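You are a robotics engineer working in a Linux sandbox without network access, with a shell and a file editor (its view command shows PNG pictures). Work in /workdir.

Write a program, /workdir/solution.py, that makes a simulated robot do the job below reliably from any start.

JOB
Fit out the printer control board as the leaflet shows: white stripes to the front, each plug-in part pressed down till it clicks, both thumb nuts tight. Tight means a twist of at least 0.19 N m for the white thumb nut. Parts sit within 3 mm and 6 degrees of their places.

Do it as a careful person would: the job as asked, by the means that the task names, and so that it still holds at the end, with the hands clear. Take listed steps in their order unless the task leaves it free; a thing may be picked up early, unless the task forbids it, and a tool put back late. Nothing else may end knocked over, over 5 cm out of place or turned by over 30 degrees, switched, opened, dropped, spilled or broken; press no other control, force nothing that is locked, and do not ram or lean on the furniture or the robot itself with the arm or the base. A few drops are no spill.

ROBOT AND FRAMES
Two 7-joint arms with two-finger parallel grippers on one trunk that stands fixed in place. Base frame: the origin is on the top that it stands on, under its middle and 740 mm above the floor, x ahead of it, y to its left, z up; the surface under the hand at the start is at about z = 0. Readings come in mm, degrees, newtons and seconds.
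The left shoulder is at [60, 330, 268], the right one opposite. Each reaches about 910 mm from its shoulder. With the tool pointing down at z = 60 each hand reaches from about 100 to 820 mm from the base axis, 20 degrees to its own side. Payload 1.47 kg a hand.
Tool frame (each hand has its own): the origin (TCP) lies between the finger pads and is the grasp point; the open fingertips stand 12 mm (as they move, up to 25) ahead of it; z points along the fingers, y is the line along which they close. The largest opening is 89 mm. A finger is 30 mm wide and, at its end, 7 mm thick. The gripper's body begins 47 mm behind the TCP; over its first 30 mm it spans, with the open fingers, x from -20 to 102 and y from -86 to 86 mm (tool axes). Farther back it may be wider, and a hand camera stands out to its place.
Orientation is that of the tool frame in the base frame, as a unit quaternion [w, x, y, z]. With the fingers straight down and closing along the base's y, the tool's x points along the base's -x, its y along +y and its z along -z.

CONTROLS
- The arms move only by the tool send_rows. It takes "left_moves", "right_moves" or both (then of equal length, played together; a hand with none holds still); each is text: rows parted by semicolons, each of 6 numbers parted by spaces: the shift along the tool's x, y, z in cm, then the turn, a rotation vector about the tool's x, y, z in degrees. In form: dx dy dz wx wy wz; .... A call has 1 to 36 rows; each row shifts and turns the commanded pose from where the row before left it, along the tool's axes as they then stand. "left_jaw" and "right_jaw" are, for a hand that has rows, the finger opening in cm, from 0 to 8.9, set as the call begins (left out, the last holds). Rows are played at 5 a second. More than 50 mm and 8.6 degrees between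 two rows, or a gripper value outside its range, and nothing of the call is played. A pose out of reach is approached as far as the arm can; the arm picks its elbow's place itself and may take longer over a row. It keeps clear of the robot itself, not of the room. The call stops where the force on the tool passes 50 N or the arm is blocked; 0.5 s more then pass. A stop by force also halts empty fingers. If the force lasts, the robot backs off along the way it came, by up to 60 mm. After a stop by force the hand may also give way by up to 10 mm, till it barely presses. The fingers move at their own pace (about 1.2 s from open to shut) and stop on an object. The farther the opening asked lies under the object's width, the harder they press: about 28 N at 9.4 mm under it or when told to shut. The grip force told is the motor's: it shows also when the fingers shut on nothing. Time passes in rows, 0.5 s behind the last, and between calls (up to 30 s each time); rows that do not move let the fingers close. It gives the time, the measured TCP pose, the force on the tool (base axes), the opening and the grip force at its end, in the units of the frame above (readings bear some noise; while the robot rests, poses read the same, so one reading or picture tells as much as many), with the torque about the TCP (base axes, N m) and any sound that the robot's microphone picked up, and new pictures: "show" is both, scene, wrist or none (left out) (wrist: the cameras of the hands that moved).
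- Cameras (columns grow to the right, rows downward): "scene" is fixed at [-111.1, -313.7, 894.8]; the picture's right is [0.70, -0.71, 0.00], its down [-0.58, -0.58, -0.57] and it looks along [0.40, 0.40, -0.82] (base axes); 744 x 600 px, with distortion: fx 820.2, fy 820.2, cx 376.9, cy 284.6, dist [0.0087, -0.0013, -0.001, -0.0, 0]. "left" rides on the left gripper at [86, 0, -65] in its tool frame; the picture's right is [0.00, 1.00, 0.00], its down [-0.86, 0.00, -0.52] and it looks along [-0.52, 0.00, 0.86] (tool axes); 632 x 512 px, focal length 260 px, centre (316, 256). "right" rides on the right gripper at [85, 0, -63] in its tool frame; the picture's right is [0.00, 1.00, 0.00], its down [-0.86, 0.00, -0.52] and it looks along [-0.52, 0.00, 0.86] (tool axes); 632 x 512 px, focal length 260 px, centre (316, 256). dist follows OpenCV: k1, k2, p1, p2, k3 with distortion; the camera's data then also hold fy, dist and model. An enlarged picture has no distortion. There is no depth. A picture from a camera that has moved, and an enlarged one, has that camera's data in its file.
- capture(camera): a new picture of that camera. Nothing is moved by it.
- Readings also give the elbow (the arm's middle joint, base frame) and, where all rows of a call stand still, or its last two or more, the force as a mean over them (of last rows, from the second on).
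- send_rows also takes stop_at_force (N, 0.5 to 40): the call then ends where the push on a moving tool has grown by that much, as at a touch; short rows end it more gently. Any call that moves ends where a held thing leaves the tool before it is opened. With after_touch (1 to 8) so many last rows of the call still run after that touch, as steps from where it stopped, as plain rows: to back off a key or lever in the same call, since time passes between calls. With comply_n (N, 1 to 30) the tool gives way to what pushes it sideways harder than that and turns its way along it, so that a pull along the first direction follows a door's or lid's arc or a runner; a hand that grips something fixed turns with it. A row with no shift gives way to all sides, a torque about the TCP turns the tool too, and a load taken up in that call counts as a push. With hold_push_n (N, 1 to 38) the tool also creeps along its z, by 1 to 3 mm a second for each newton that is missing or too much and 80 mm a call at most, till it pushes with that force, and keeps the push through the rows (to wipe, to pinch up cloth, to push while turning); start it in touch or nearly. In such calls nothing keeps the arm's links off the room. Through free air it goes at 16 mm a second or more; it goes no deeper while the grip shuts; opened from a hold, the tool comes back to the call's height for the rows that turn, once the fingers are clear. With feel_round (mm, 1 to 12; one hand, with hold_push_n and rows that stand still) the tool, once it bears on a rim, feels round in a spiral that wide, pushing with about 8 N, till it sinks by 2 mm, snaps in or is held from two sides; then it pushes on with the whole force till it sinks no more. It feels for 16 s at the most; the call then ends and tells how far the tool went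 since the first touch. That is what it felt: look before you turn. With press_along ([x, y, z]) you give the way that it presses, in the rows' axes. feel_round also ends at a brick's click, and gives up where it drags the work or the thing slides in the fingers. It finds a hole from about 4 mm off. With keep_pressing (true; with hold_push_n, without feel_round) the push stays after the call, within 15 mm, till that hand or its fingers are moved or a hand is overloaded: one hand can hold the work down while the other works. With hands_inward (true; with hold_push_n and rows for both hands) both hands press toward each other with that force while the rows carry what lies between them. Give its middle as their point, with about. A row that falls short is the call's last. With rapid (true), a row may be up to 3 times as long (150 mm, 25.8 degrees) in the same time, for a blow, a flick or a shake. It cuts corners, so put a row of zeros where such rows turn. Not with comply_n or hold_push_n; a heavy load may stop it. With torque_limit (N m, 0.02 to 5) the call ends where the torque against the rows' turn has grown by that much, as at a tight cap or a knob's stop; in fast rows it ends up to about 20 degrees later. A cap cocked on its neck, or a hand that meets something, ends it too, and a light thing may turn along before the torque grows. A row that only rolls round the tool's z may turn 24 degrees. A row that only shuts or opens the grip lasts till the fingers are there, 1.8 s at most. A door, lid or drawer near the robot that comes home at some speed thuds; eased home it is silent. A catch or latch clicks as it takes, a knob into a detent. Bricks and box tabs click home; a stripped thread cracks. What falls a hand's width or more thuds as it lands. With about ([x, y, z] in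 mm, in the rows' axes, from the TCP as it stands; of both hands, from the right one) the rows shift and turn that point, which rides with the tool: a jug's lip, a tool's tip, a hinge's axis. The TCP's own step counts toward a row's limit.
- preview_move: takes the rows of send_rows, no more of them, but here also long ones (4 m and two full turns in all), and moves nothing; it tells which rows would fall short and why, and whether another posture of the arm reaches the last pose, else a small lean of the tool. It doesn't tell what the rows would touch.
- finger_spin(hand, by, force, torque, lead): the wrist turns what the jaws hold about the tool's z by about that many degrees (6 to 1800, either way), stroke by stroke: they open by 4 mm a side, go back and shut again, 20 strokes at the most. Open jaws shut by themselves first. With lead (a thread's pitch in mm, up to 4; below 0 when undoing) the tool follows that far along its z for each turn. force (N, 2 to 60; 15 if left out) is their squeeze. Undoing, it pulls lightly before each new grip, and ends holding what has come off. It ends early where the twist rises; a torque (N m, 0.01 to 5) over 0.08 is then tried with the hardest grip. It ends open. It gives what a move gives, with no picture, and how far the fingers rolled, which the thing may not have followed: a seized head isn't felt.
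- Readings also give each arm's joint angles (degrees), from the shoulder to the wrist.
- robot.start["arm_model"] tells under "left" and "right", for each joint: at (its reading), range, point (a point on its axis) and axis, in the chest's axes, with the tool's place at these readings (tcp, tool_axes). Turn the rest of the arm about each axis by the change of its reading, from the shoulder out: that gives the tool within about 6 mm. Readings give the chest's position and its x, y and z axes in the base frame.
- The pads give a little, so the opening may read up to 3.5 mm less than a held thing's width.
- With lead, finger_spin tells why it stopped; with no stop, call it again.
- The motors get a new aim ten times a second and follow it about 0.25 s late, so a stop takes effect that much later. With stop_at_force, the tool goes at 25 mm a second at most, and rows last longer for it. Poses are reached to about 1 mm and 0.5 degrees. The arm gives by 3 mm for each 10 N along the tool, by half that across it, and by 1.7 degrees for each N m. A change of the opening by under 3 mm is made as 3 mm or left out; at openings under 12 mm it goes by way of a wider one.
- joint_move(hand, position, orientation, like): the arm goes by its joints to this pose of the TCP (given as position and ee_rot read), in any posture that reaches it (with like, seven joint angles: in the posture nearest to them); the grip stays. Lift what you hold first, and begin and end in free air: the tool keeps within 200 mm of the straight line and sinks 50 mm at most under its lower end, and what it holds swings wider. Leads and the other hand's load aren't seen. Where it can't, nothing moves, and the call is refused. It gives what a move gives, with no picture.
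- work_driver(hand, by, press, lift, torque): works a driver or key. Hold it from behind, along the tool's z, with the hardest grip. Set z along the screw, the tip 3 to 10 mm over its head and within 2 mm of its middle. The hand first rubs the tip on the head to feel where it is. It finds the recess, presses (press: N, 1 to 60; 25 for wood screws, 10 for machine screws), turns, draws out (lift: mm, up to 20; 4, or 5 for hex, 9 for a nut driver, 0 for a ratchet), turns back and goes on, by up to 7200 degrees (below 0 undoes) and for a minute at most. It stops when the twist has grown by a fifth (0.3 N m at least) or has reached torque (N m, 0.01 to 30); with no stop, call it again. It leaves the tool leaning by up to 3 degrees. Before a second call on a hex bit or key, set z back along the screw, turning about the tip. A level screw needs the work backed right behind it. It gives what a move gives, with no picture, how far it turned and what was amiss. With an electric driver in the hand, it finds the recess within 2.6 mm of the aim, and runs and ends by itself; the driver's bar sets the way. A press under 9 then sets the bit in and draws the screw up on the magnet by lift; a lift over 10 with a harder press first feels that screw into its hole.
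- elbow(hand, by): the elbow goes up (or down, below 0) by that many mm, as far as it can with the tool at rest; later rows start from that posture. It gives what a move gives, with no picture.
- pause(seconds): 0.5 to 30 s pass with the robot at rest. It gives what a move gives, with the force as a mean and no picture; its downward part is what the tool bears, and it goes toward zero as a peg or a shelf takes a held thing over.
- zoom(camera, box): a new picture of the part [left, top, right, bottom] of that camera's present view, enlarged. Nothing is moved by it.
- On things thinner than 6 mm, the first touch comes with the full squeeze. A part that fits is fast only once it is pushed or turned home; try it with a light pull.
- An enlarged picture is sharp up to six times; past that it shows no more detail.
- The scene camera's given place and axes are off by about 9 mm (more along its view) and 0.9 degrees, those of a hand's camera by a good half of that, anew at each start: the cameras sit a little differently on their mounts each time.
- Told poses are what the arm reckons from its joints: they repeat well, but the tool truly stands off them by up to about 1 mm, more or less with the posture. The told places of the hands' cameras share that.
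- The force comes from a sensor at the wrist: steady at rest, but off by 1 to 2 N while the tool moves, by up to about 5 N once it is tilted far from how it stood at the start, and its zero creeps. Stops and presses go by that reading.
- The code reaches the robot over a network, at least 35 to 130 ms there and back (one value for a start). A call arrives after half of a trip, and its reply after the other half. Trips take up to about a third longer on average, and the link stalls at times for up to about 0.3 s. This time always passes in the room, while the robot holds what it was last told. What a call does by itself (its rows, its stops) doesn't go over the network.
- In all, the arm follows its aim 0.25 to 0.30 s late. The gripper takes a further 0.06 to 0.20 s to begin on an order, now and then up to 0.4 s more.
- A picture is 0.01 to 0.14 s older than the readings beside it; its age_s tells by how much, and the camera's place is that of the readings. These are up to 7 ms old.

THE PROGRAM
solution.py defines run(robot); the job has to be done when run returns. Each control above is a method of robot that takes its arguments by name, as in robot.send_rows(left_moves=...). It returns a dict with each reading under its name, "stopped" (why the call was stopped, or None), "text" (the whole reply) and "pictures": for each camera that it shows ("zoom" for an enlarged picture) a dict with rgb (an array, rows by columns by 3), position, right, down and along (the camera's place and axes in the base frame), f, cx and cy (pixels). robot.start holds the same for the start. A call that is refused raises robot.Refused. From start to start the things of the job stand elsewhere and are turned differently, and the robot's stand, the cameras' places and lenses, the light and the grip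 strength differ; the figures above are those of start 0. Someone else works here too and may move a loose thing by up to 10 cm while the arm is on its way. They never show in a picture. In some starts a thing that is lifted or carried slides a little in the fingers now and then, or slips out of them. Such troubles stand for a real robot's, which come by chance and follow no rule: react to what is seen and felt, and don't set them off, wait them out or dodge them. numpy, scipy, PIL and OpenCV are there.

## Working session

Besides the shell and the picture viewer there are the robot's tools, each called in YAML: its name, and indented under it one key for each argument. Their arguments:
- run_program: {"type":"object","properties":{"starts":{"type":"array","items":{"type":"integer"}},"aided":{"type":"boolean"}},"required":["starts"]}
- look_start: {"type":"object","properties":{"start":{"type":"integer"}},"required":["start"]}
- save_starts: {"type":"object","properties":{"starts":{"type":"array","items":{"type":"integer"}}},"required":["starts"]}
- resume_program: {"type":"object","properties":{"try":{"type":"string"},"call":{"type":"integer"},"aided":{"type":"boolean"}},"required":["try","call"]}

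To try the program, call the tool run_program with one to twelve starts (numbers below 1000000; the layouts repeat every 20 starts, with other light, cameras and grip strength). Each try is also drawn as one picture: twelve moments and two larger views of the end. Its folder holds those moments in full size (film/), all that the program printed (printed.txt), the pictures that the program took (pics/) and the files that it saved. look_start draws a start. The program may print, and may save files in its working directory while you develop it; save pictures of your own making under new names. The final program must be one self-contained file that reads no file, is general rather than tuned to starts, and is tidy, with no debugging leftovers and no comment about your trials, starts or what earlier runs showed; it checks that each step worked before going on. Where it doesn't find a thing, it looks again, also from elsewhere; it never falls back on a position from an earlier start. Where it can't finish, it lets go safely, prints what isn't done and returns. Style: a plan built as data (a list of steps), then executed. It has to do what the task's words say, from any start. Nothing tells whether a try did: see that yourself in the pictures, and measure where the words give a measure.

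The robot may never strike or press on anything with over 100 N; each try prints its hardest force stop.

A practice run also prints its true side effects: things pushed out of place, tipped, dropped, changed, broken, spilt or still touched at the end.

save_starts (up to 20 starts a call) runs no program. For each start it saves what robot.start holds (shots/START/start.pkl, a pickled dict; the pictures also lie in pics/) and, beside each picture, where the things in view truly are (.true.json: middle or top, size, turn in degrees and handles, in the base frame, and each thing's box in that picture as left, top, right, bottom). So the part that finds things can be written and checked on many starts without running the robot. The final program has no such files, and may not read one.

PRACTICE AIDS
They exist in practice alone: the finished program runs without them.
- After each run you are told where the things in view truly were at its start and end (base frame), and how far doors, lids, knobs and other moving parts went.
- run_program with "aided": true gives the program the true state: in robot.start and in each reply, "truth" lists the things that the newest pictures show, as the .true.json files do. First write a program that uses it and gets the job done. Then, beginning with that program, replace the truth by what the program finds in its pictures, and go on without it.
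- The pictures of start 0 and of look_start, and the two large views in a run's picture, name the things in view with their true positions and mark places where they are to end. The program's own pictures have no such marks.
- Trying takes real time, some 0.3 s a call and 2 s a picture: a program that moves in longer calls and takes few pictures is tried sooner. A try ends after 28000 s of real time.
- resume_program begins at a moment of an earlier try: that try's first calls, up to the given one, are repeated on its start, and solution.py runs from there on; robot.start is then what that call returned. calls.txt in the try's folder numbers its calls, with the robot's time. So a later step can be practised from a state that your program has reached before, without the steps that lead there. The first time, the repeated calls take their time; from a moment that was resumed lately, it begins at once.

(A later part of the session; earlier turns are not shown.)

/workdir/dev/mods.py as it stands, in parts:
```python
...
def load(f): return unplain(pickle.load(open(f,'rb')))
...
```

run_program:
  starts: [77,78,79,80,81,82]

```text
start 77: the program ran to its end; ended at 1538 s after 828 calls; force stops 0; side effects: none; picture: runs/068_start77/film.png
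truly, at the start (base frame, mm): orange fan bridge middle [470.0, 28.0, 8.0], turned 95.0 degrees; green motor driver middle [240.0, 2.0, 7.0], turned -89.0 degrees; green motor driver middle [231.0, 114.0, 7.0], turned -105.0 degrees; green motor driver middle [157.0, 120.0, 7.0], turned 28.0 degrees; purple motor driver middle [170.0, 37.0, 7.0], turned -44.0 degrees; purple motor driver middle [344.0, 125.0, 7.0], turned -23.0 degrees; blue radio module middle [283.0, 99.0, 7.0], turned 144.0 degrees; red fuse middle [405.0, -416.0, 3.0], turned -68.0 degrees; blue fuse middle [108.0, -193.0, 3.0], turned -69.0 degrees; wide terminal block middle [476.0, -263.0, 6.0], turned 44.0 degrees; narrow terminal block middle [274.0, -61.0, 6.0], turned -62.0 degrees; white thumb nut middle [468.0, -208.0, 8.0], turned 139.0 degrees; white thumb nut middle [399.0, -280.0, 8.0], turned -89.0 degrees; teal filament spool middle [365.0, 285.0, 84.0], turned 0.0 degrees; white plug holder middle [290.0, -270.0, 5.0], turned -90.0 degrees; clogged drive shaft middle [305.0, -480.0, 39.0], turned -90.0 degrees
truly, at the end (base frame, mm): orange fan bridge middle [374.0, -70.0, 54.0], turned 90.0 degrees; green motor driver middle [375.0, -42.0, 27.0], turned -90.0 degrees; green motor driver middle [375.0, -14.0, 27.0], turned -90.0 degrees; blue radio module middle [328.0, -130.0, 22.0], turned -90.0 degrees; red fuse middle [328.0, -7.0, 24.0], turned 90.0 degrees; blue fuse middle [328.0, -36.0, 24.0], turned 90.0 degrees; wide terminal block middle [328.0, -67.0, 25.0], turned -90.0 degrees; narrow terminal block middle [328.0, -94.0, 25.0], turned -90.0 degrees; white thumb nut middle [375.0, -160.0, 58.0], turned 112.0 degrees; white thumb nut middle [375.0, 20.0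, 58.0], turned -68.0 degrees; teal filament spool middle [365.0, 285.0, 84.0], turned 0.0 degrees; black thumb nut middle [290.0, -588.0, 64.0], turned -90.0 degrees; clogged drive shaft middle [305.0, -480.0, 39.0], turned -90.0 degrees; small white gear middle [331.0, -650.0, 67.0], turned 0.0 degrees; big white gear middle [290.0, -650.0, 69.0], turned -90.0 degrees; orange shaft holder middle [305.0, -480.0, 8.0], turned -90.0 degrees
Trying again, since the green driver has slid in the fingers.
Trying again, since the purple driver lies otherwise in the fingers than it seemed.
Trying again, since the left arm's moves were refused.
Trying again, since the left arm's moves were refused.
The board is fitted out.

start 78: the program ran to its end; ended at 1692 s after 898 calls; force stops 0; side effects: none; picture: runs/068_start78/film.png
truly, at the start (base frame, mm): orange fan bridge middle [468.0, 124.0, 8.0], turned -86.0 degrees; green motor driver middle [282.0, 179.0, 7.0], turned 97.0 degrees; green motor driver middle [371.0, 308.0, 7.0], turned -25.0 degrees; green motor driver middle [212.0, 127.0, 7.0], turned 57.0 degrees; purple motor driver middle [240.0, 65.0, 7.0], turned 173.0 degrees; purple motor driver middle [440.0, 268.0, 7.0], turned 154.0 degrees; blue radio module middle [142.0, 97.0, 7.0], turned -23.0 degrees; red fuse middle [471.0, -42.0, 3.0], turned -84.0 degrees; blue fuse middle [500.0, -153.0, 3.0], turned -152.0 degrees; wide terminal block middle [367.0, -38.0, 10.0], turned 50.0 degrees; narrow terminal block middle [262.0, 128.0, 6.0], turned 26.0 degrees; white thumb nut middle [371.0, -95.0, 8.0], turned -110.0 degrees; white thumb nut middle [425.0, -159.0, 8.0], turned -81.0 degrees; teal filament spool middle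 [365.0, 435.0, 84.0], turned 0.0 degrees; leaflet middle [621.0, 103.0, 133.0], turned -89.0 degrees; grey spool chock middle [365.0, 435.0, 11.0], turned -90.0 degrees
truly, at the end (base frame, mm): orange fan bridge middle [375.0, 79.0, 54.0], turned -90.0 degrees; green motor driver middle [375.0, 80.0, 27.0], turned -90.0 degrees; green motor driver middle [375.0, 108.0, 27.0], turned -90.0 degrees; green motor driver middle [375.0, 136.0, 27.0], turned -90.0 degrees; purple motor driver middle [375.0, 24.0, 27.0], turned -90.0 degrees; purple motor driver middle [375.0, 52.0, 27.0], turned -90.0 degrees; blue radio module middle [328.0, 20.0, 22.0], turned -90.0 degrees; red fuse middle [328.0, 143.0, 24.0], turned 90.0 degrees; blue fuse middle [328.0, 114.0, 24.0], turned 90.0 degrees; wide terminal block middle [328.0, 83.0, 25.0], turned -90.0 degrees; narrow terminal block middle [328.0, 56.0, 25.0], turned -90.0 degrees; white thumb nut middle [375.0, 170.0, 58.0], turned -98.0 degrees; white thumb nut middle [375.0, -10.0, 58.0], turned -98.0 degrees; teal filament spool middle [365.0, 435.0, 84.0], turned 0.0 degrees; black thumb nut middle [290.0, -438.0, 64.0], turned -90.0 degrees; small white gear middle [331.0, -500.0, 67.0], turned 0.0 degrees
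Trying again, since the green driver has slid in the fingers.
Trying again, since the green driver has slid in the fingers.
Trying again, since the narrow terminal block slipped out of the fingers.
Trying again, since the fan bridge did not slide.
Trying again, since the fingers did not get a proper hold of the fan bridge.
The board is fitted out.

start 79: the program ran to its end; ended at 1674 s after 885 calls; force stops 0; side effects: none; picture: runs/068_start79/film.png
truly, at the start (base frame, mm): orange fan bridge middle [481.0, 54.0, 8.0], turned -93.0 degrees; green motor driver middle [421.0, 54.0, 7.0], turned 101.0 degrees; green motor driver middle [207.0, 174.0, 7.0], turned -156.0 degrees; green motor driver middle [272.0, 124.0, 7.0], turned 29.0 degrees; purple motor driver middle [216.0, 5.0, 7.0], turned 49.0 degrees; purple motor driver middle [162.0, 17.0, 7.0], turned -55.0 degrees; blue radio module middle [438.0, 236.0, 7.0], turned 56.0 degrees; red fuse middle [269.0, 58.0, 3.0], turned -23.0 degrees; blue fuse middle [211.0, 102.0, 3.0], turned -5.0 degrees; wide terminal block middle [168.0, -284.0, 6.0], turned -12.0 degrees; narrow terminal block middle [395.0, -184.0, 6.0], turned -30.0 degrees; white thumb nut middle [467.0, -87.0, 8.0], turned -130.0 degrees; white thumb nut middle [480.0, -152.0, 8.0], turned -113.0 degrees; teal filament spool middle [365.0, 335.0, 84.0], turned 0.0 degrees; grey spool chock middle [365.0, 335.0, 11.0], turned -90.0 degrees; leaflet middle [629.0, -64.0, 133.0], turned -89.0 degrees
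truly, at the end (base frame, mm): orange fan bridge middle [375.0, -20.0, 54.0], turned -90.0 degrees; green motor driver middle [375.0, -20.0, 27.0], turned -90.0 degrees; green motor driver middle [375.0, 36.0, 27.0], turned -90.0 degrees; green motor driver middle [375.0, 8.0, 27.0], turned -90.0 degrees; purple motor driver middle [375.0, -48.0, 27.0], turned -90.0 degrees; purple motor driver middle [375.0, -76.0, 27.0], turned -90.0 degrees; blue radio module middle [328.0, -80.0, 22.0], turned -90.0 degrees; red fuse middle [328.0, 43.0, 24.0], turned 90.0 degrees; blue fuse middle [328.0, 14.0, 24.0], turned 91.0 degrees; wide terminal block middle [328.0, -17.0, 25.0], turned -90.0 degrees; narrow terminal block middle [328.0, -44.0, 25.0], turned -90.0 degrees; white thumb nut middle [375.0, 70.0, 58.0], turned -130.0 degrees; white thumb nut middle [375.0, -110.0, 58.0], turned -129.0 degrees; teal filament spool middle [365.0, 335.0, 84.0], turned 0.0 degrees; black thumb nut middle [290.0, -538.0, 64.0], turned -90.0 degrees; small white gear middle [331.0, -600.0, 67.0], turned 0.0 degrees
Trying again, since the fingers did not get a proper hold of the green driver.
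Trying again, since the green driver does not lie where and as it did.
Trying again, since the green driver has slid in the fingers.
Trying again, since the purple driver has slid in the fingers.
Trying again, since the radio module slipped out of the fingers.
Trying again, since the radio module slipped out of the fingers.
The board is fitted out.

start 80: the program ran to its end; ended at 1454 s after 790 calls; force stops 0; side effects: none; picture: runs/068_start80/film.png
truly, at the start (base frame, mm): orange fan bridge middle [482.0, -113.0, 8.0], turned 99.0 degrees; green motor driver middle [220.0, 358.0, 7.0], turned 115.0 degrees; green motor driver middle [475.0, 209.0, 7.0], turned -136.0 degrees; green motor driver middle [197.0, 116.0, 7.0], turned 124.0 degrees; purple motor driver middle [229.0, 267.0, 7.0], turned 44.0 degrees; purple motor driver middle [331.0, 261.0, 7.0], turned 2.0 degrees; blue radio module middle [461.0, 279.0, 7.0], turned -16.0 degrees; red fuse middle [232.0, -41.0, 3.0], turned -88.0 degrees; blue fuse middle [180.0, -182.0, 3.0], turned -35.0 degrees; wide terminal block middle [349.0, -211.0, 6.0], turned -106.0 degrees; narrow terminal block middle [289.0, 41.0, 6.0], turned 67.0 degrees; white thumb nut middle [474.0, 40.0, 8.0], turned -113.0 degrees; white thumb nut middle [372.0, -80.0, 8.0], turned -63.0 degrees; leaflet middle [634.0, 80.0, 133.0], turned -90.0 degrees; teal filament spool middle [365.0, 435.0, 84.0], turned 0.0 degrees; white plug holder middle [290.0, -120.0, 5.0], turned -90.0 degrees
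truly, at the end (base frame, mm): orange fan bridge middle [375.0, 80.0, 54.0], turned 90.0 degrees; green motor driver middle [375.0, 108.0, 27.0], turned -90.0 degrees; green motor driver middle [375.0, 136.0, 27.0], turned -90.0 degrees; blue radio module middle [328.0, 20.0, 22.0], turned -89.0 degrees; red fuse middle [328.0, 143.0, 24.0], turned 90.0 degrees; blue fuse middle [328.0, 114.0, 24.0], turned -90.0 degrees; wide terminal block middle [328.0, 83.0, 25.0], turned -90.0 degrees; narrow terminal block middle [328.0, 56.0, 25.0], turned -90.0 degrees; white thumb nut middle [375.0, 170.0, 58.0], turned -100.0 degrees; white thumb nut middle [375.0, -10.0, 58.0], turned -68.0 degrees; teal filament spool middle [365.0, 435.0, 84.0], turned 0.0 degrees; black thumb nut middle [290.0, -438.0, 64.0], turned -90.0 degrees; small white gear middle [331.0, -500.0, 67.0], turned 0.0 degrees; big white gear middle [290.0, -500.0, 69.0], turned -90.0 degrees; green bearing cover middle [290.0, -500.0, 51.0], turned -90.0 degrees; idler bearing middle [268.0, -500.0, 35.0], turned -90.0 degrees
Trying again, since the fingers did not get a proper hold of the purple driver.
Trying again, since the purple driver does not lie where and as it did.
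Trying again, since the narrow terminal block has slid in the fingers.
The board is fitted out.

start 81: the program ran to its end; ended at 1520 s after 833 calls; force stops 0; side effects: none; picture: runs/068_start81/film.png
truly, at the start (base frame, mm): orange fan bridge middle [469.0, -13.0, 8.0], turned -88.0 degrees; green motor driver middle [243.0, 157.0, 7.0], turned 103.0 degrees; green motor driver middle [374.0, 198.0, 9.0], turned 0.0 degrees; green motor driver middle [228.0, 24.0, 7.0], turned 84.0 degrees; purple motor driver middle [202.0, 110.0, 7.0], turned 134.0 degrees; purple motor driver middle [470.0, 191.0, 7.0], turned 54.0 degrees; blue radio module middle [242.0, 265.0, 7.0], turned 31.0 degrees; red fuse middle [367.0, -50.0, 4.0], turned 6.0 degrees; blue fuse middle [459.0, -234.0, 3.0], turned -98.0 degrees; wide terminal block middle [380.0, -256.0, 6.0], turned 167.0 degrees; narrow terminal block middle [410.0, -209.0, 6.0], turned 59.0 degrees; white thumb nut middle [401.0, -97.0, 8.0], turned -85.0 degrees; white thumb nut middle [353.0, -138.0, 8.0], turned -77.0 degrees; teal filament spool middle [365.0, 435.0, 84.0], turned 0.0 degrees; white plug holder middle [290.0, -120.0, 5.0], turned -90.0 degrees; leaflet middle [619.0, -7.0, 133.0], turned -87.0 degrees
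truly, at the end (base frame, mm): orange fan bridge middle [375.0, 80.0, 54.0], turned -90.0 degrees; blue radio module middle [328.0, 20.0, 23.0], turned -90.0 degrees; red fuse middle [328.0, 143.0, 24.0], turned 90.0 degrees; blue fuse middle [328.0, 114.0, 24.0], turned 90.0 degrees; wide terminal block middle [328.0, 83.0, 25.0], turned -90.0 degrees; narrow terminal block middle [328.0, 56.0, 25.0], turned -90.0 degrees; white thumb nut middle [375.0, -10.0, 58.0], turned -98.0 degrees; white thumb nut middle [375.0, 170.0, 58.0], turned -70.0 degrees; teal filament spool middle [365.0, 435.0, 84.0], turned 0.0 degrees; black thumb nut middle [290.0, -438.0, 64.0], turned -90.0 degrees; small white gear middle [331.0, -500.0, 67.0], turned 0.0 degrees; big white gear middle [290.0, -500.0, 69.0], turned -90.0 degrees; green bearing cover middle [290.0, -500.0, 51.0], turned -90.0 degrees; new drive shaft middle [290.0, -500.0, 50.0], turned -90.0 degrees; idler bearing middle [268.0, -500.0, 35.0], turned -90.0 degrees; clogged drive shaft middle [305.0, -330.0, 39.0], turned -90.0 degrees
Trying again, since the fingers did not get a proper hold of the purple driver.
Trying again, since the purple driver does not lie where and as it did.
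The board is fitted out.

start 82: the program ran to its end; ended at 1840 s after 981 calls; force stops 0; side effects: none; picture: runs/068_start82/film.png
truly, at the start (base frame, mm): orange fan bridge middle [425.0, -70.0, 8.0], turned -90.0 degrees; green motor driver middle [462.0, 207.0, 7.0], turned 148.0 degrees; green motor driver middle [164.0, 40.0, 7.0], turned 7.0 degrees; green motor driver middle [373.0, -41.0, 7.0], turned 85.0 degrees; purple motor driver middle [262.0, 148.0, 7.0], turned 103.0 degrees; purple motor driver middle [260.0, 53.0, 7.0], turned 116.0 degrees; blue radio module middle [388.0, 119.0, 7.0], turned -52.0 degrees; red fuse middle [179.0, -300.0, 3.0], turned -83.0 degrees; blue fuse middle [377.0, -141.0, 3.0], turned 58.0 degrees; wide terminal block middle [159.0, -115.0, 6.0], turned -164.0 degrees; narrow terminal block middle [223.0, -154.0, 6.0], turned 27.0 degrees; white thumb nut middle [413.0, -209.0, 8.0], turned 45.0 degrees; white thumb nut middle [359.0, -362.0, 8.0], turned 81.0 degrees; teal filament spool middle [315.0, 285.0, 84.0], turned 0.0 degrees; leaflet middle [584.0, -70.0, 133.0], turned -90.0 degrees; white plug holder middle [240.0, -270.0, 5.0], turned -90.0 degrees
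truly, at the end (base frame, mm): orange fan bridge middle [325.0, -71.0, 54.0], turned -90.0 degrees; green motor driver middle [325.0, -70.0, 27.0], turned -90.0 degrees; purple motor driver middle [325.0, -98.0, 27.0], turned -90.0 degrees; purple motor driver middle [325.0, -126.0, 27.0], turned -90.0 degrees; blue radio module middle [278.0, -130.0, 22.0], turned -90.0 degrees; red fuse middle [278.0, -7.0, 24.0], turned 90.0 degrees; blue fuse middle [278.0, -36.0, 24.0], turned 90.0 degrees; wide terminal block middle [278.0, -67.0, 25.0], turned -90.0 degrees; narrow terminal block middle [278.0, -94.0, 25.0], turned -90.0 degrees; white thumb nut middle [325.0, 20.0, 58.0], turned 50.0 degrees; white thumb nut middle [325.0, -160.0, 58.0], turned 81.0 degrees; teal filament spool middle [318.0, 259.0, 84.0], turned -26.0 degrees; black thumb nut middle [240.0, -588.0, 64.0], turned -90.0 degrees; clogged drive shaft middle [255.0, -480.0, 39.0], turned -90.0 degrees; small white gear middle [281.0, -650.0, 67.0], turned 0.0 degrees; big white gear middle [240.0, -650.0, 69.0], turned -90.0 degrees
Trying again, since the green driver does not lie where and as it did.
Trying again, since the green driver has slid in the fingers.
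Trying again, since the fingers met something on their way to the green driver.
Trying again, since the green driver has slid in the fingers.
Trying again, since the green driver has slid in the fingers.
Trying again, since the purple driver has slid in the fingers.
Trying again, since the wide terminal block has slid in the fingers.
The board is fitted out.
```

View /workdir/runs/068_start82/film.png

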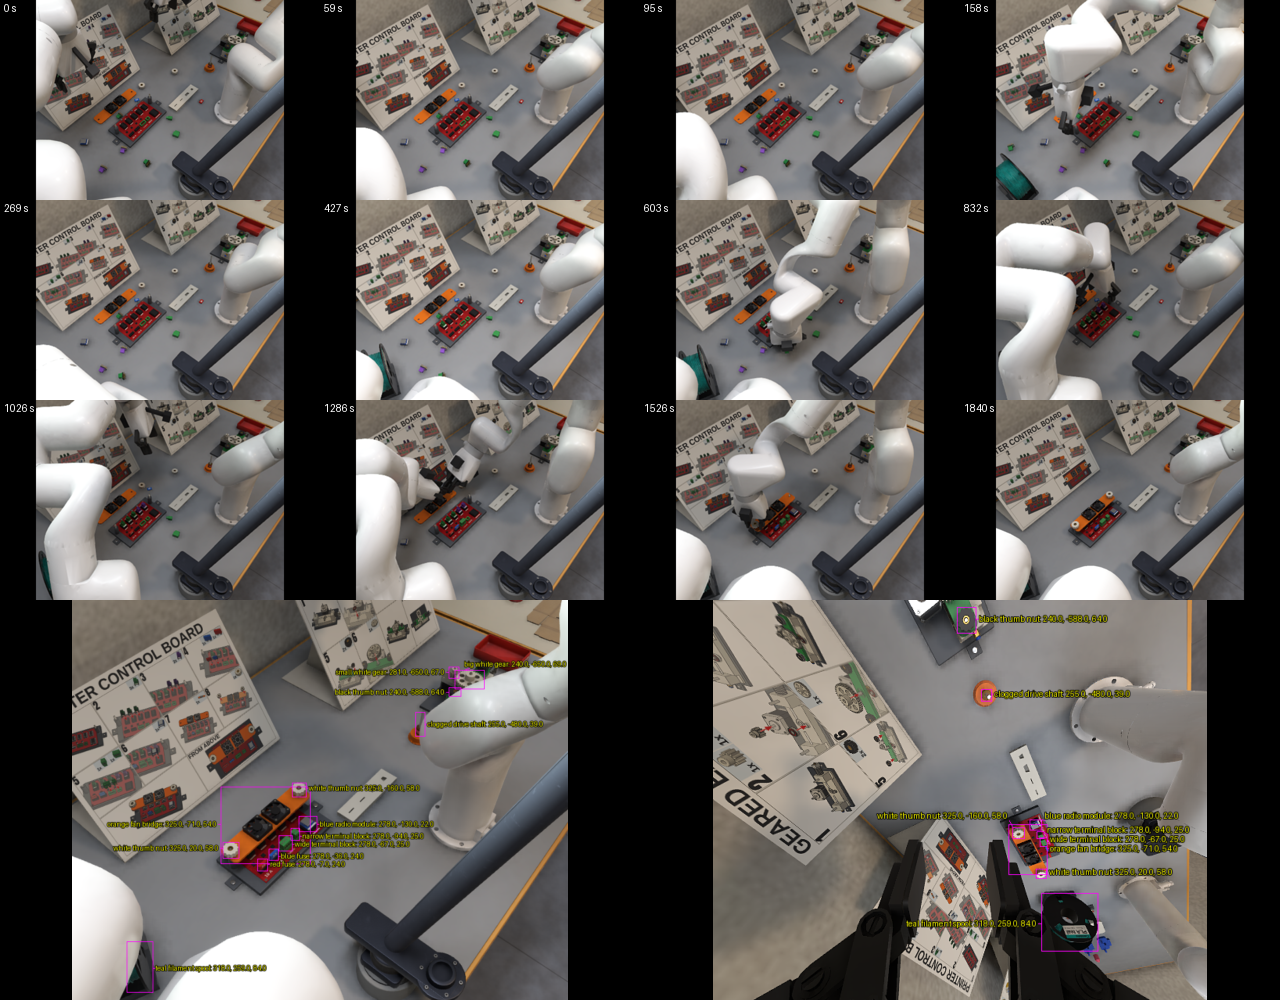

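```bash
cd /workdir && ls runs/068_start82 runs/068_start82/film | head -40; ls runs/068_start82/pics | wc -l; cat /tmp/chk.py; cat /tmp/chk2.py; cat /tmp/sh.py; head -c 1500 runs/068_start82/calls.txt
```

```text
runs/068_start82:
calls.txt
film
film.png
pics
printed.txt
solution.py

runs/068_start82/film:
00_0s.png
01_59s.png
02_95s.png
03_158s.png
04_269s.png
05_427s.png
06_603s.png
07_832s.png
08_1026s.png
09_1286s.png
10_1526s.png
11_1840s.png
558
import glob, json, sys, cv2, numpy as np
# bridge middle at the end (x, y) per try
ends={'058_start53':(325,-20),'058_start54':(375,80),'058_start55':(275,-20),'058_start56':(375,30),'058_start57':(375,-70),'058_start58':(375,80),
'059_start59':(375,-20),'059_start60':(375,80),'059_start61':(375,80),'059_start62':(325,-70),'059_start63':(375,-20),'059_start64':(325,80)}
def proj(c,p):
    d=np.asarray(p,float)-c['position']; z=d@c['along']
    return np.stack([c['cx']+c['f']*(d@c['right'])/z, c['cy']+c['f']*(d@c['down'])/z],-1), z
tiles=[]
for d,(bx,by) in ends.items():
    best=None
    for j in sorted(glob.glob(f'runs/{d}/pics/*.json'),key=lambda s:int(s.split('/')[-1].split('_')[0])):
        c=json.load(open(j)); 
        if 'scene' in j: continue
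        pts=np.array([(bx+2,by-28*(i-2),36.5) for i in range(5)])
        px,z=proj(c,pts)
        if z.min()<20: continue
        im=cv2.imread(j[:-4]+'png'); h,w=im.shape[:2]
        if not ((px>4).all() and (px[:,0]<w-4).all() and (px[:,1]<h-4).all()): continue
        col=np.array([im[int(v)-1:int(v)+2,int(u)-1:int(u)+2].reshape(-1,3).mean(0) for u,v in px])+10
        ok=(col[:3,1]>1.15*col[:3,2]).all() and (col[3:,0]>1.15*col[3:,1]).all()
        s=c['f']/z.mean()
        if ok and (best is None or s>=best[0]*0.9): best=(s,j,c,im)
    if best is None: print(d,'none'); tiles.append(np.zeros((240,420,3),'u1')); continue
    s,j,c,im=best; print(d,j.split('/')[-1],round(s,2))
    gy,gx=np.meshgrid(np.linspace(by+91,by-91,420),np.linspace(bx+32,bx-72,240))
    px,_=proj(c,np.stack([gx,gy,np.full_like(gx,24)],-1))
    t=cv2.remap(im,px.astype('f4'),None,cv2.INTER_CUBIC); t=(255*(t/255)**0.75).astype('u1')
    cv2.putText(t,d[-2:],(4,18),0,0.6,(0,255,255),2); tiles.append(t)
cv2.imwrite('view/chk.png',np.vstack([np.hstack(tiles[i:i+3]) for i in range(0,12,3)]))
import glob, json, sys, cv2, numpy as np
def proj(c,p):
    d=np.asarray(p,float)-c['position']; z=d@c['along']
    return np.stack([c['cx']+c['f']*(d@c['right'])/z, c['cy']+c['f']*(d@c['down'])/z],-1), z
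rows=[]
for d,(bx,by) in {'058_start56':(375,30),'059_start59':(375,-20)}.items():
    tiles=[]
    for (x,y,zz,paint) in [(bx+2,by-28*(i-2),36.5,'g' if i<3 else 'p') for i in range(5)]+[(bx-47,by+63,32,'r')]:
        best=None
        for j in sorted(glob.glob(f'runs/{d}/pics/*zoom.json'),key=lambda s:int(s.split('/')[-1].split('_')[0])):
            c=json.load(open(j)); px,z=proj(c,[(x,y,zz)])
            if z[0]<20: continue
            im=cv2.imread(j[:-4]+'png'); h,w=im.shape[:2]; u,v=px[0]; s=c['f']/z[0]
            if not (14*s<u<w-14*s and 14*s<v<h-14*s): continue
            b,g,r=im[int(v)-6:int(v)+7,int(u)-6:int(u)+7].reshape(-1,3).mean(0)+10
            if {'g':g>1.12*r,'p':b>1.12*g and r>g,'r':r>1.5*g}[paint]:
                score=-c['along'][2]+0.3*c['along'][0]+(int(j.split('/')[-1].split('_')[0])/300 if paint=='r' else 0)
                if best is None or score>=best[0]: best=(score,j,im,u,v,s)
        if best is None: tiles.append(np.zeros((210,210,3),'u1')); continue
        _,j,im,u,v,s=best; c=json.load(open(j))
        gy,gx=np.meshgrid(np.linspace(y+28,y-28,210),np.linspace(x+26,x-30,210))
        px,_=proj(c,np.stack([gx,gy,np.full_like(gx,24)],-1))
        t=cv2.remap(im,px.astype('f4'),None,cv2.INTER_AREA); t=(255*(t/255)**0.75).astype('u1')
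        cv2.putText(t,d[-2:]+' '+j.split('/')[-1].split('_')[0],(4,18),0,0.6,(0,255,255),2); tiles.append(t)
    rows.append(np.hstack(tiles))
cv2.imwrite('view/chk.png',np.vstack(rows))
import sys, cv2, numpy as np, glob
d=sys.argv[1]; ims=[]
for n in sys.argv[2:]:
    f=glob.glob(f'runs/{d}/pics/{n}_*.png')[0]; im=cv2.imread(f); s=400/max(im.shape[:2]); im=cv2.resize(im,None,fx=s,fy=s,interpolation=cv2.INTER_AREA)
    t=np.zeros((400,400,3),'u1'); t[:im.shape[0],:im.shape[1]]=(255*(im/255)**.8); cv2.putText(t,n,(4,18),0,.6,(0,255,255),2); ims.append(t)
while len(ims)%3: ims.append(np.zeros_like(ims[0]))
cv2.imwrite('view/a.png',np.vstack([np.hstack(ims[i:i+3]) for i in range(0,len(ims),3)]))
1 1.9 s send_rows
2 2.0 s capture
3 3.0 s send_rows
4 3.1 s capture
5 3.2 s capture
6 3.6 s capture
7 5.6 s joint_move
8 7.2 s joint_move
9 9.3 s joint_move
10 9.3 s capture
11 9.6 s zoom
12 12.7 s joint_move
13 14.9 s joint_move
14 17.1 s joint_move
15 17.2 s zoom
16 17.2 s capture
17 19.4 s joint_move
18 21.3 s joint_move
19 23.2 s joint_move
20 25.1 s joint_move
21 25.2 s zoom
22 25.3 s capture
23 27.2 s joint_move
24 27.3 s zoom
25 27.4 s capture
26 29.5 s joint_move
27 31.1 s joint_move
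28 31.2 s zoom
29 31.3 s capture
30 33.1 s joint_move
31 33.2 s zoom
32 33.3 s capture
33 35.4 s joint_move
34 37.4 s joint_move
35 39.2 s joint_move
36 41.1 s joint_move
37 41.2 s zoom
38 41.3 s capture
39 52.8 s joint_move
40 54.4 s joint_move
41 54.5 s capture
42 54.8 s zoom
43 55.2 s zoom
44 56.8 s zoom
45 57.5 s zoom
46 58.6 s zoom
47 61.2 s zoom
48 64.7 s joint_move
49 64.7 s capture
50 64.9 s zoom
51 65.9 s zoom
52 67.6 s zoom
53 68.0 s zoom
54 71.6 s joint_move
55 71.6 s capture
56 71.9 s zoom
57 73.3 s zoom
58 73.6 s zoom
59 74.8 s zoom
60 76.9 s joint_move
61 77.0 s capture
62 77.1 s zoom
63 79.2 s zoom
64 81.0 s zoom
65 82.2 s zoom
66 83.5 s zoom
67 84.7 s zoom
68 87.6 s joint_move
69 89.3 s joint_move
70 89.4 s capture
71 89.5 s zoom
72 90.2 s zoom
73 95.2 s zoom
74 95.6 s zoom
75 95.9 s zoom
76 98.0 s joint_move
77 99.5 s joint_move
78 99.6 s capture
79 99.8 s zoom
80 103.4 s zoom
81 103.7 s zoom
82 104.0 s zoom
83 105.2 s zoom
84 107.7 s zoom
85 111.8 s joint_move
86 111.8 s
```

```bash
cd /workdir && sed -n 86,260p runs/068_start82/calls.txt | grep -v -e zoom -e capture | tr '\n' ';'; echo; cat runs/068_start82/printed.txt | head; ls dev/src; wc -l dev/src/*; grep -n -i "spool" dev/src/*.py | head -40
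```

```text
93 121.7 s joint_move;102 133.8 s joint_move;108 139.2 s joint_move;117 146.2 s send_rows;118 147.9 s joint_move;119 149.7 s joint_move;122 155.2 s joint_move;123 156.0 s send_rows;124 158.2 s joint_move;127 171.0 s send_rows;128 172.3 s joint_move;131 178.7 s send_rows;132 180.6 s send_rows;133 182.0 s send_rows;134 183.6 s send_rows;136 187.1 s joint_move;137 188.5 s send_rows;138 191.4 s send_rows;139 192.6 s send_rows;140 194.4 s send_rows;141 195.6 s send_rows;142 196.9 s joint_move;143 198.7 s joint_move;146 202.8 s pause;147 204.3 s joint_move;148 205.6 s joint_move;149 208.5 s joint_move;150 210.2 s send_rows;151 211.9 s joint_move;152 213.6 s joint_move;158 218.3 s send_rows;159 219.3 s joint_move;162 222.4 s send_rows;163 224.4 s joint_move;164 226.2 s joint_move;165 228.0 s joint_move;166 229.2 s joint_move;169 233.0 s send_rows;170 234.9 s joint_move;173 238.5 s send_rows;174 240.4 s joint_move;175 243.3 s joint_move;176 245.2 s joint_move;179 248.8 s send_rows;180 250.7 s joint_move;183 268.8 s send_rows;184 270.8 s joint_move;185 273.9 s send_rows;186 275.8 s send_rows;187 277.5 s send_rows;188 279.1 s send_rows;189 280.7 s send_rows;190 282.3 s send_rows;191 284.0 s send_rows;192 286.2 s send_rows;193 288.2 s joint_move;194 290.6 s send_rows;195 292.5 s joint_move;196 294.6 s joint_move;197 296.4 s joint_move;200 300.3 s send_rows;201 302.6 s joint_move;202 304.7 s joint_move;205 309.1 s send_rows;206 310.9 s send_rows;207 312.3 s send_rows;208 313.9 s send_rows;210 316.5 s joint_move;211 318.9 s joint_move;212 321.9 s joint_move;213 323.3 s send_rows;214 325.1 s joint_move;217 326.3 s send_rows;218 327.9 s send_rows;219 329.4 s send_rows;220 330.6 s send_rows;221 332.0 s send_rows;224 333.8 s joint_move;225 336.3 s joint_move;226 338.2 s joint_move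;227 340.0 s joint_move;228 341.9 s joint_move;229 342.9 s joint_move;230 344.3 s send_rows;231 345.6 s send_rows;233 348.3 s send_rows;234 350.4 s joint_move;235 352.4 s joint_move;236 353.3 s joint_move;239 355.5 s pause;240 357.5 s send_rows;241 358.7 s joint_move;242 361.2 s joint_move;243 362.2 s joint_move;244 363.7 s send_rows;245 364.9 s send_rows;247 366.2 s send_rows;248 367.8 s send_rows;249 368.6 s send_rows;250 369.5 s send_rows;251 370.3 s send_rows;252 371.1 s send_rows;253 371.9 s send_rows;254 372.8 s send_rows;255 373.6 s send_rows;256 375.6 s send_rows;257 377.4 s send_rows;259 380.8 s joint_move;260 382.4 s send_rows;
Trying again, since the green driver does not lie where and as it did.
Trying again, since the green driver has slid in the fingers.
Trying again, since the fingers met something on their way to the green driver.
Trying again, since the green driver has slid in the fingers.
Trying again, since the green driver has slid in the fingers.
Trying again, since the purple driver has slid in the fingers.
Trying again, since the wide terminal block has slid in the fingers.
The board is fitted out.
00_head.py
10_solids.py
20_vision.py
30_catalogue.py
40_room.py
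45_recognise.py
50_arms.py
60_lookout.py
70_grips.py
75_hands.py
80_fitting.py
90_plan.py
   114 dev/src/00_head.py
    96 dev/src/10_solids.py
   184 dev/src/20_vision.py
   174 dev/src/30_catalogue.py
   204 dev/src/40_room.py
   218 dev/src/45_recognise.py
   346 dev/src/50_arms.py
   327 dev/src/60_lookout.py
    96 dev/src/70_grips.py
   307 dev/src/75_hands.py
   237 dev/src/80_fitting.py
    38 dev/src/90_plan.py
  2341 total
```

```bash
cd /workdir && python3 - <<'E'
import glob,json,numpy as np
for j in sorted(glob.glob('runs/068_start82/pics/*.json'),key=lambda s:int(s.split('/')[-1].split('_')[0])):
    n=int(j.split('/')[-1].split('_')[0])
    if n>170: break
    if 'zoom' in j: continue
    c=json.load(open(j)); print(j.split('/')[-1],np.round(c['position']),np.round(c['along'],2), [ (k,c[k]) for k in c if k in('clock','time')])
E
```

```text
000_left.json [299.  73. 365.] [ 0.52 -0.   -0.86] []
000_scene.json [-151.  336.  869.] [ 0.41 -0.51 -0.76] []
000_right.json [ 276. -288.  408.] [ 0.52 -0.   -0.86] []
002_left.json [299.  73. 465.] [ 0.52 -0.   -0.86] []
004_right.json [ 275. -288.  466.] [ 0.52  0.   -0.86] []
005_left.json [299.  73. 465.] [ 0.52  0.   -0.86] []
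006_right.json [ 276. -288.  466.] [ 0.52 -0.   -0.86] []
011_left.json [476.  99. 479.] [-0.    0.17 -0.98] []
018_left.json [350.  80. 462.] [-0.09 -0.33 -0.94] []
026_left.json [ 154. -120.  463.] [ 0.32  0.12 -0.94] []
029_left.json [ 232. -212.  462.] [ 0.15  0.31 -0.94] []
034_right.json [238.  61. 456.] [ 0.15 -0.31 -0.94] []
037_right.json [164. -24. 457.] [ 0.32 -0.12 -0.94] []
044_right.json [ 345. -215.  456.] [-0.09  0.33 -0.94] []
048_left.json [476.  99. 480.] [-0.    0.17 -0.99] []
058_left.json [145. 123. 479.] [ 0.12  0.12 -0.99] []
065_left.json [236. 343. 480.] [ 0.12  0.12 -0.99] []
072_left.json [486. 349. 479.] [-0.01  0.17 -0.99] []
083_left.json [596. 126. 479.] [-0.12  0.11 -0.99] []
092_right.json [477. -93. 471.] [-0.12  0.12 -0.98] []
102_right.json [ 146. -114.  471.] [-0.12  0.13 -0.98] []
111_right.json [ 243. -334.  471.] [-0.    0.18 -0.98] []
122_right.json [ 486. -345.  470.] [-0.12  0.13 -0.98] []
128_right.json [ 591. -128.  472.] [-0.18 -0.   -0.98] []
141_left.json [100.   9. 350.] [ 0.17  0.11 -0.98] []
147_right.json [312. 117. 317.] [-0.4  -0.24 -0.89] []
152_right.json [280.  50. 146.] [-0.59 -0.07 -0.8 ] []
169_right.json [522. 169. 168.] [-0.29  0.18 -0.94] []
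```

```bash
cd /workdir && cat dev/src/40_room.py
```

```text
# ---------------------------------------------------------------- what is on the table

LIKELY, SURE = 0.45, 0.65


@dataclass(eq=False)
class Thing:
    kind: Kind
    pose: np.ndarray
    quality: float = 1.0
    weight: float = 0.0
    fixed: bool = False
    shots: tuple = ()

    @property
    def middle(self):
        return carry(self.pose, self.kind.shape.middle)

    @property
    def corners(self):
        return carry(self.pose, self.kind.shape.corners)

    def distance(self, points):
        return self.kind.shape.distance(carry(inverse(self.pose), points))

    def overlaps(self, other):
        filled = [solid for solid in self.kind.shape.solids if solid.paint != PAINT["table"]]  # that paint marks holes
        cores = [solid.corners.mean(0) for solid in filled] + [self.kind.shape.middle]
        inside = other.distance(carry(self.pose, cores)) < -0.5
        return inside.mean() > 0.2 or np.linalg.norm(self.middle - other.middle) < 8

    def merit(self):
        return self.weight * (0.3 + self.quality)

    def is_raised(self):
        return self.corners[:, 2].min() > 3

    def is_doubtful(self):
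        return self.quality < SURE or len(self.shots) < 2


def as_balls(points):
    return np.c_[points, np.zeros(len(points))]


def placed_balls(poses, balls):
    centres = np.einsum("nij,mj->nmi", poses[:, :3, :3], balls[:, :3]) + poses[:, None, :3, 3]
    return np.concatenate([centres, np.broadcast_to(balls[:, 3:], (len(poses), len(balls), 1))], axis=2)


def gap_between(balls, others):
    """For each set of balls (x, y, z, radius), its least distance from the others."""
    gaps = [np.linalg.norm(ball[..., None, :3] - others[..., :3], axis=-1) - ball[..., 3:] - others[..., 3]
            for ball in np.moveaxis(balls, -2, 0)]
    return functools.reduce(np.minimum, gaps).min(-1)


def grown(mask, by):
    return cv2.dilate(mask.astype(np.uint8), cv2.getStructuringElement(cv2.MORPH_ELLIPSE, (2 * by + 1,) * 2)) > 0


def silhouette(view, solids, pose):
    mask = np.zeros(view.rgb.shape[:2], np.uint8)
    for solid in solids:
        in_camera = carry(inverse(view.pose) @ pose, solid.corners)
        if in_camera[:, 2].min() > 10:
            cv2.fillConvexPoly(mask, cv2.convexHull(view.pixels(in_camera).round().astype(np.int32)), 1)
    return mask > 0


def ball_silhouettes(view, balls):
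    mask = np.zeros(view.rgb.shape[:2], np.uint8)
    around = unit(np.array([p for p in itertools.product((-1, 0, 1), repeat=3) if any(p)]))
    for ball in balls:
        in_camera = carry(inverse(view.pose), np.maximum(ball[:3] + around * ball[3] * 1.08, (-np.inf, -np.inf, 0)))
        in_camera = in_camera[in_camera[:, 2] > 10]
        if len(in_camera) > 2:
            cv2.fillConvexPoly(mask, cv2.convexHull(view.pixels(in_camera).round().astype(np.int32)), 1)
    return mask > 0


def smooth_regions(view, hidden):
    """The wide regions of a picture that hold no edge, widest first."""
    logs = np.log(view.blurred(1.2) + 10)
    slope = np.hypot(*(cv2.Sobel(logs, cv2.CV_32F, *order) / 8 for order in ((1, 0), (0, 1)))).max(2)
    regions, count = ndimage.label(~grown(slope > 0.022, 1) & ~hidden)
    areas = np.bincount(regions.ravel(), minlength=count + 1)[1:]
    return [regions == index + 1 for index in np.argsort(-areas) if areas[index] > 300]


class Room:
    """The things that are known, and a grid of cells for all else.

    A cell is blocked if the table was never seen through it and it rests on blocked cells. Beyond the farthest
    free cells a wall may stand. The barred balls are where the robot lets no finger go.
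    """

    CELL, CORNER, COUNTS = 6.0, np.array((-30, -660, 3)), (125, 220, 48)

    def __init__(self, barred):
        self.barred, self.things, self.last_seen = barred, [], {}
        self.unseen = np.ones(self.COUNTS, bool)
        self.blocked = self.skin = None

    def note(self, thing):
        """Lists a thing, unless a likelier one takes up its place."""
        others = [other for other in self.things if other is not thing]
        rivals = [other for other in others if thing.overlaps(other) or other.overlaps(thing)]
        wins = all(not other.fixed and other.merit() < thing.merit() for other in rivals)
        self.things = [other for other in others if other not in rivals] + [thing] if wins else others

    def forget(self, thing):
        self.things.remove(thing)
        self.last_seen[thing.kind] = thing.middle

    def neighbours(self, thing):
        """The loose parts of the kit that crowd a thing, nearest first."""
        gaps = {other: other.distance(thing.corners).min() for other in self.things
                if other is not thing and other.kind.head and not other.fixed and other.quality > LIKELY}
        return [other for other in sorted(gaps, key=gaps.get) if gaps[other] < 25]

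    def flat_things(self):
        return [thing for thing in self.things
                if thing.kind.levels and thing.quality > (LIKELY + SURE) / 2 and thing.pose[2, 2] > 0.9]

    def ground(self, point, kind):
        """The level on which a thing of a kind would lie at a point: the table's, or that of a flat thing."""
        levels = [thing.pose[2, 3] + z for thing in self.flat_things() for *half_sides, z in thing.kind.levels
                  if thing.kind is not kind and (np.abs(carry(inverse(thing.pose), point)[:2]) < half_sides).all()]
        return max(levels, default=0)

    def centres(self, cells):
        return np.argwhere(cells) * self.CELL + self.CORNER

    def open_up(self, is_free):
        for index, layer in enumerate(self.unseen):
            layer[layer] = ~is_free(self.centres(layer[None]) + X * index * self.CELL)
        self.skin = None

    def far_edge(self):
        return self.CORNER[0] + self.CELL * np.flatnonzero((~self.unseen[..., 0]).sum(1) > 2).max()

    def carve(self, view, pixel_mask, is_meant=lambda points: True):
        """Frees the cells that lie on the lines of sight through these pixels."""
        def is_free(points):
            pixels = view.project(points).round().astype(int)
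            free = view.shows(pixels)
            free[free] = pixel_mask[pixels[free, 1], pixels[free, 0]]
            free[free] = is_meant(points[free])
            return free
        self.open_up(is_free)

    def cells_of(self, points):
        cells = ((points - self.CORNER) / self.CELL).round().astype(int)
        return tuple(np.clip(cells, 0, np.subtract(self.COUNTS, 1)).T)

    def silhouettes(self, view, without=()):
        masks = [silhouette(view, thing.kind.shape.solids, thing.pose) for thing in self.things if thing not in without]
        return np.any(masks + [np.zeros(view.rgb.shape[:2], bool)], axis=0)

    def bare_table(self, view, hidden):
        """The pixels that show the table: smooth regions of its shade over free ground and, from afar, the widest."""
        mask, covered = np.zeros(hidden.shape, bool), self.silhouettes(view)
        for region in smooth_regions(view, hidden):
            ground = view.on_level(np.argwhere(region)[::25, ::-1], 0)
            on_grid = (np.abs((ground - self.CORNER)[:, :2] / self.CELL / self.COUNTS[:2] - 0.5) < 0.5).all(1)
            widest = not mask.any() and view.pose[2, 3] > 350 and region.mean() > 0.1 and on_grid.mean() > 0.6
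            shade = np.mean(np.median(view.rgb[region], axis=0) * view.gains / PAINTS["table"])
            alike = 0.5 < shade < 1.65 if region.mean() > 0.08 else 0.64 < shade < 1.12
            over_free = (on_grid & ~self.unseen[self.cells_of(ground)]).mean() > 0.6
            if covered[region].mean() < 0.6 and (widest or alike and over_free):
                mask |= region
        return mask

    def distance_to_unknown(self, points):
        if self.skin is None:
            self.blocked = self.unseen.copy()
            for layer in range(1, self.COUNTS[2]):
                self.blocked[..., layer] &= grown(self.blocked[..., layer - 1], 1)
            self.skin = cKDTree(self.centres(self.blocked & ~ndimage.binary_erosion(self.blocked)))
        distance = np.minimum(self.skin.query(points, distance_upper_bound=110)[0], 110)
        inside = self.blocked[self.cells_of(points)] & (points[:, 2] < self.COUNTS[2] * self.CELL)
        return np.where(inside, -distance, distance - self.CELL / 3)

    def distance_to_things(self, points, without=()):
        distance = np.full(len(points), 110.0)
        for thing in self.things:
            near = np.linalg.norm(points - thing.middle, axis=1) < thing.kind.shape.radius + 80
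            if thing not in without and near.any():
                distance[near] = np.minimum(distance[near], thing.distance(points[near]))
        return distance

    def clearance(self, balls, without=(), floor=0.0):
        """How far each ball (x, y, z, radius) is from everything on the table, and from the level of the floor."""
        points = balls[..., :3].reshape(-1, 3)
        distance = np.minimum.reduce([points[:, 2] - floor, self.far_edge() - points[:, 0],
                                      self.distance_to_unknown(points), self.distance_to_things(points, without)])
        return distance.reshape(balls.shape[:-1]) - balls[..., 3]

    def finger_clearance(self, balls, without):
        return min(self.clearance(balls, without, floor=-100).min(),
                   gap_between(balls.reshape(-1, 1, 4), self.barred).min())
```

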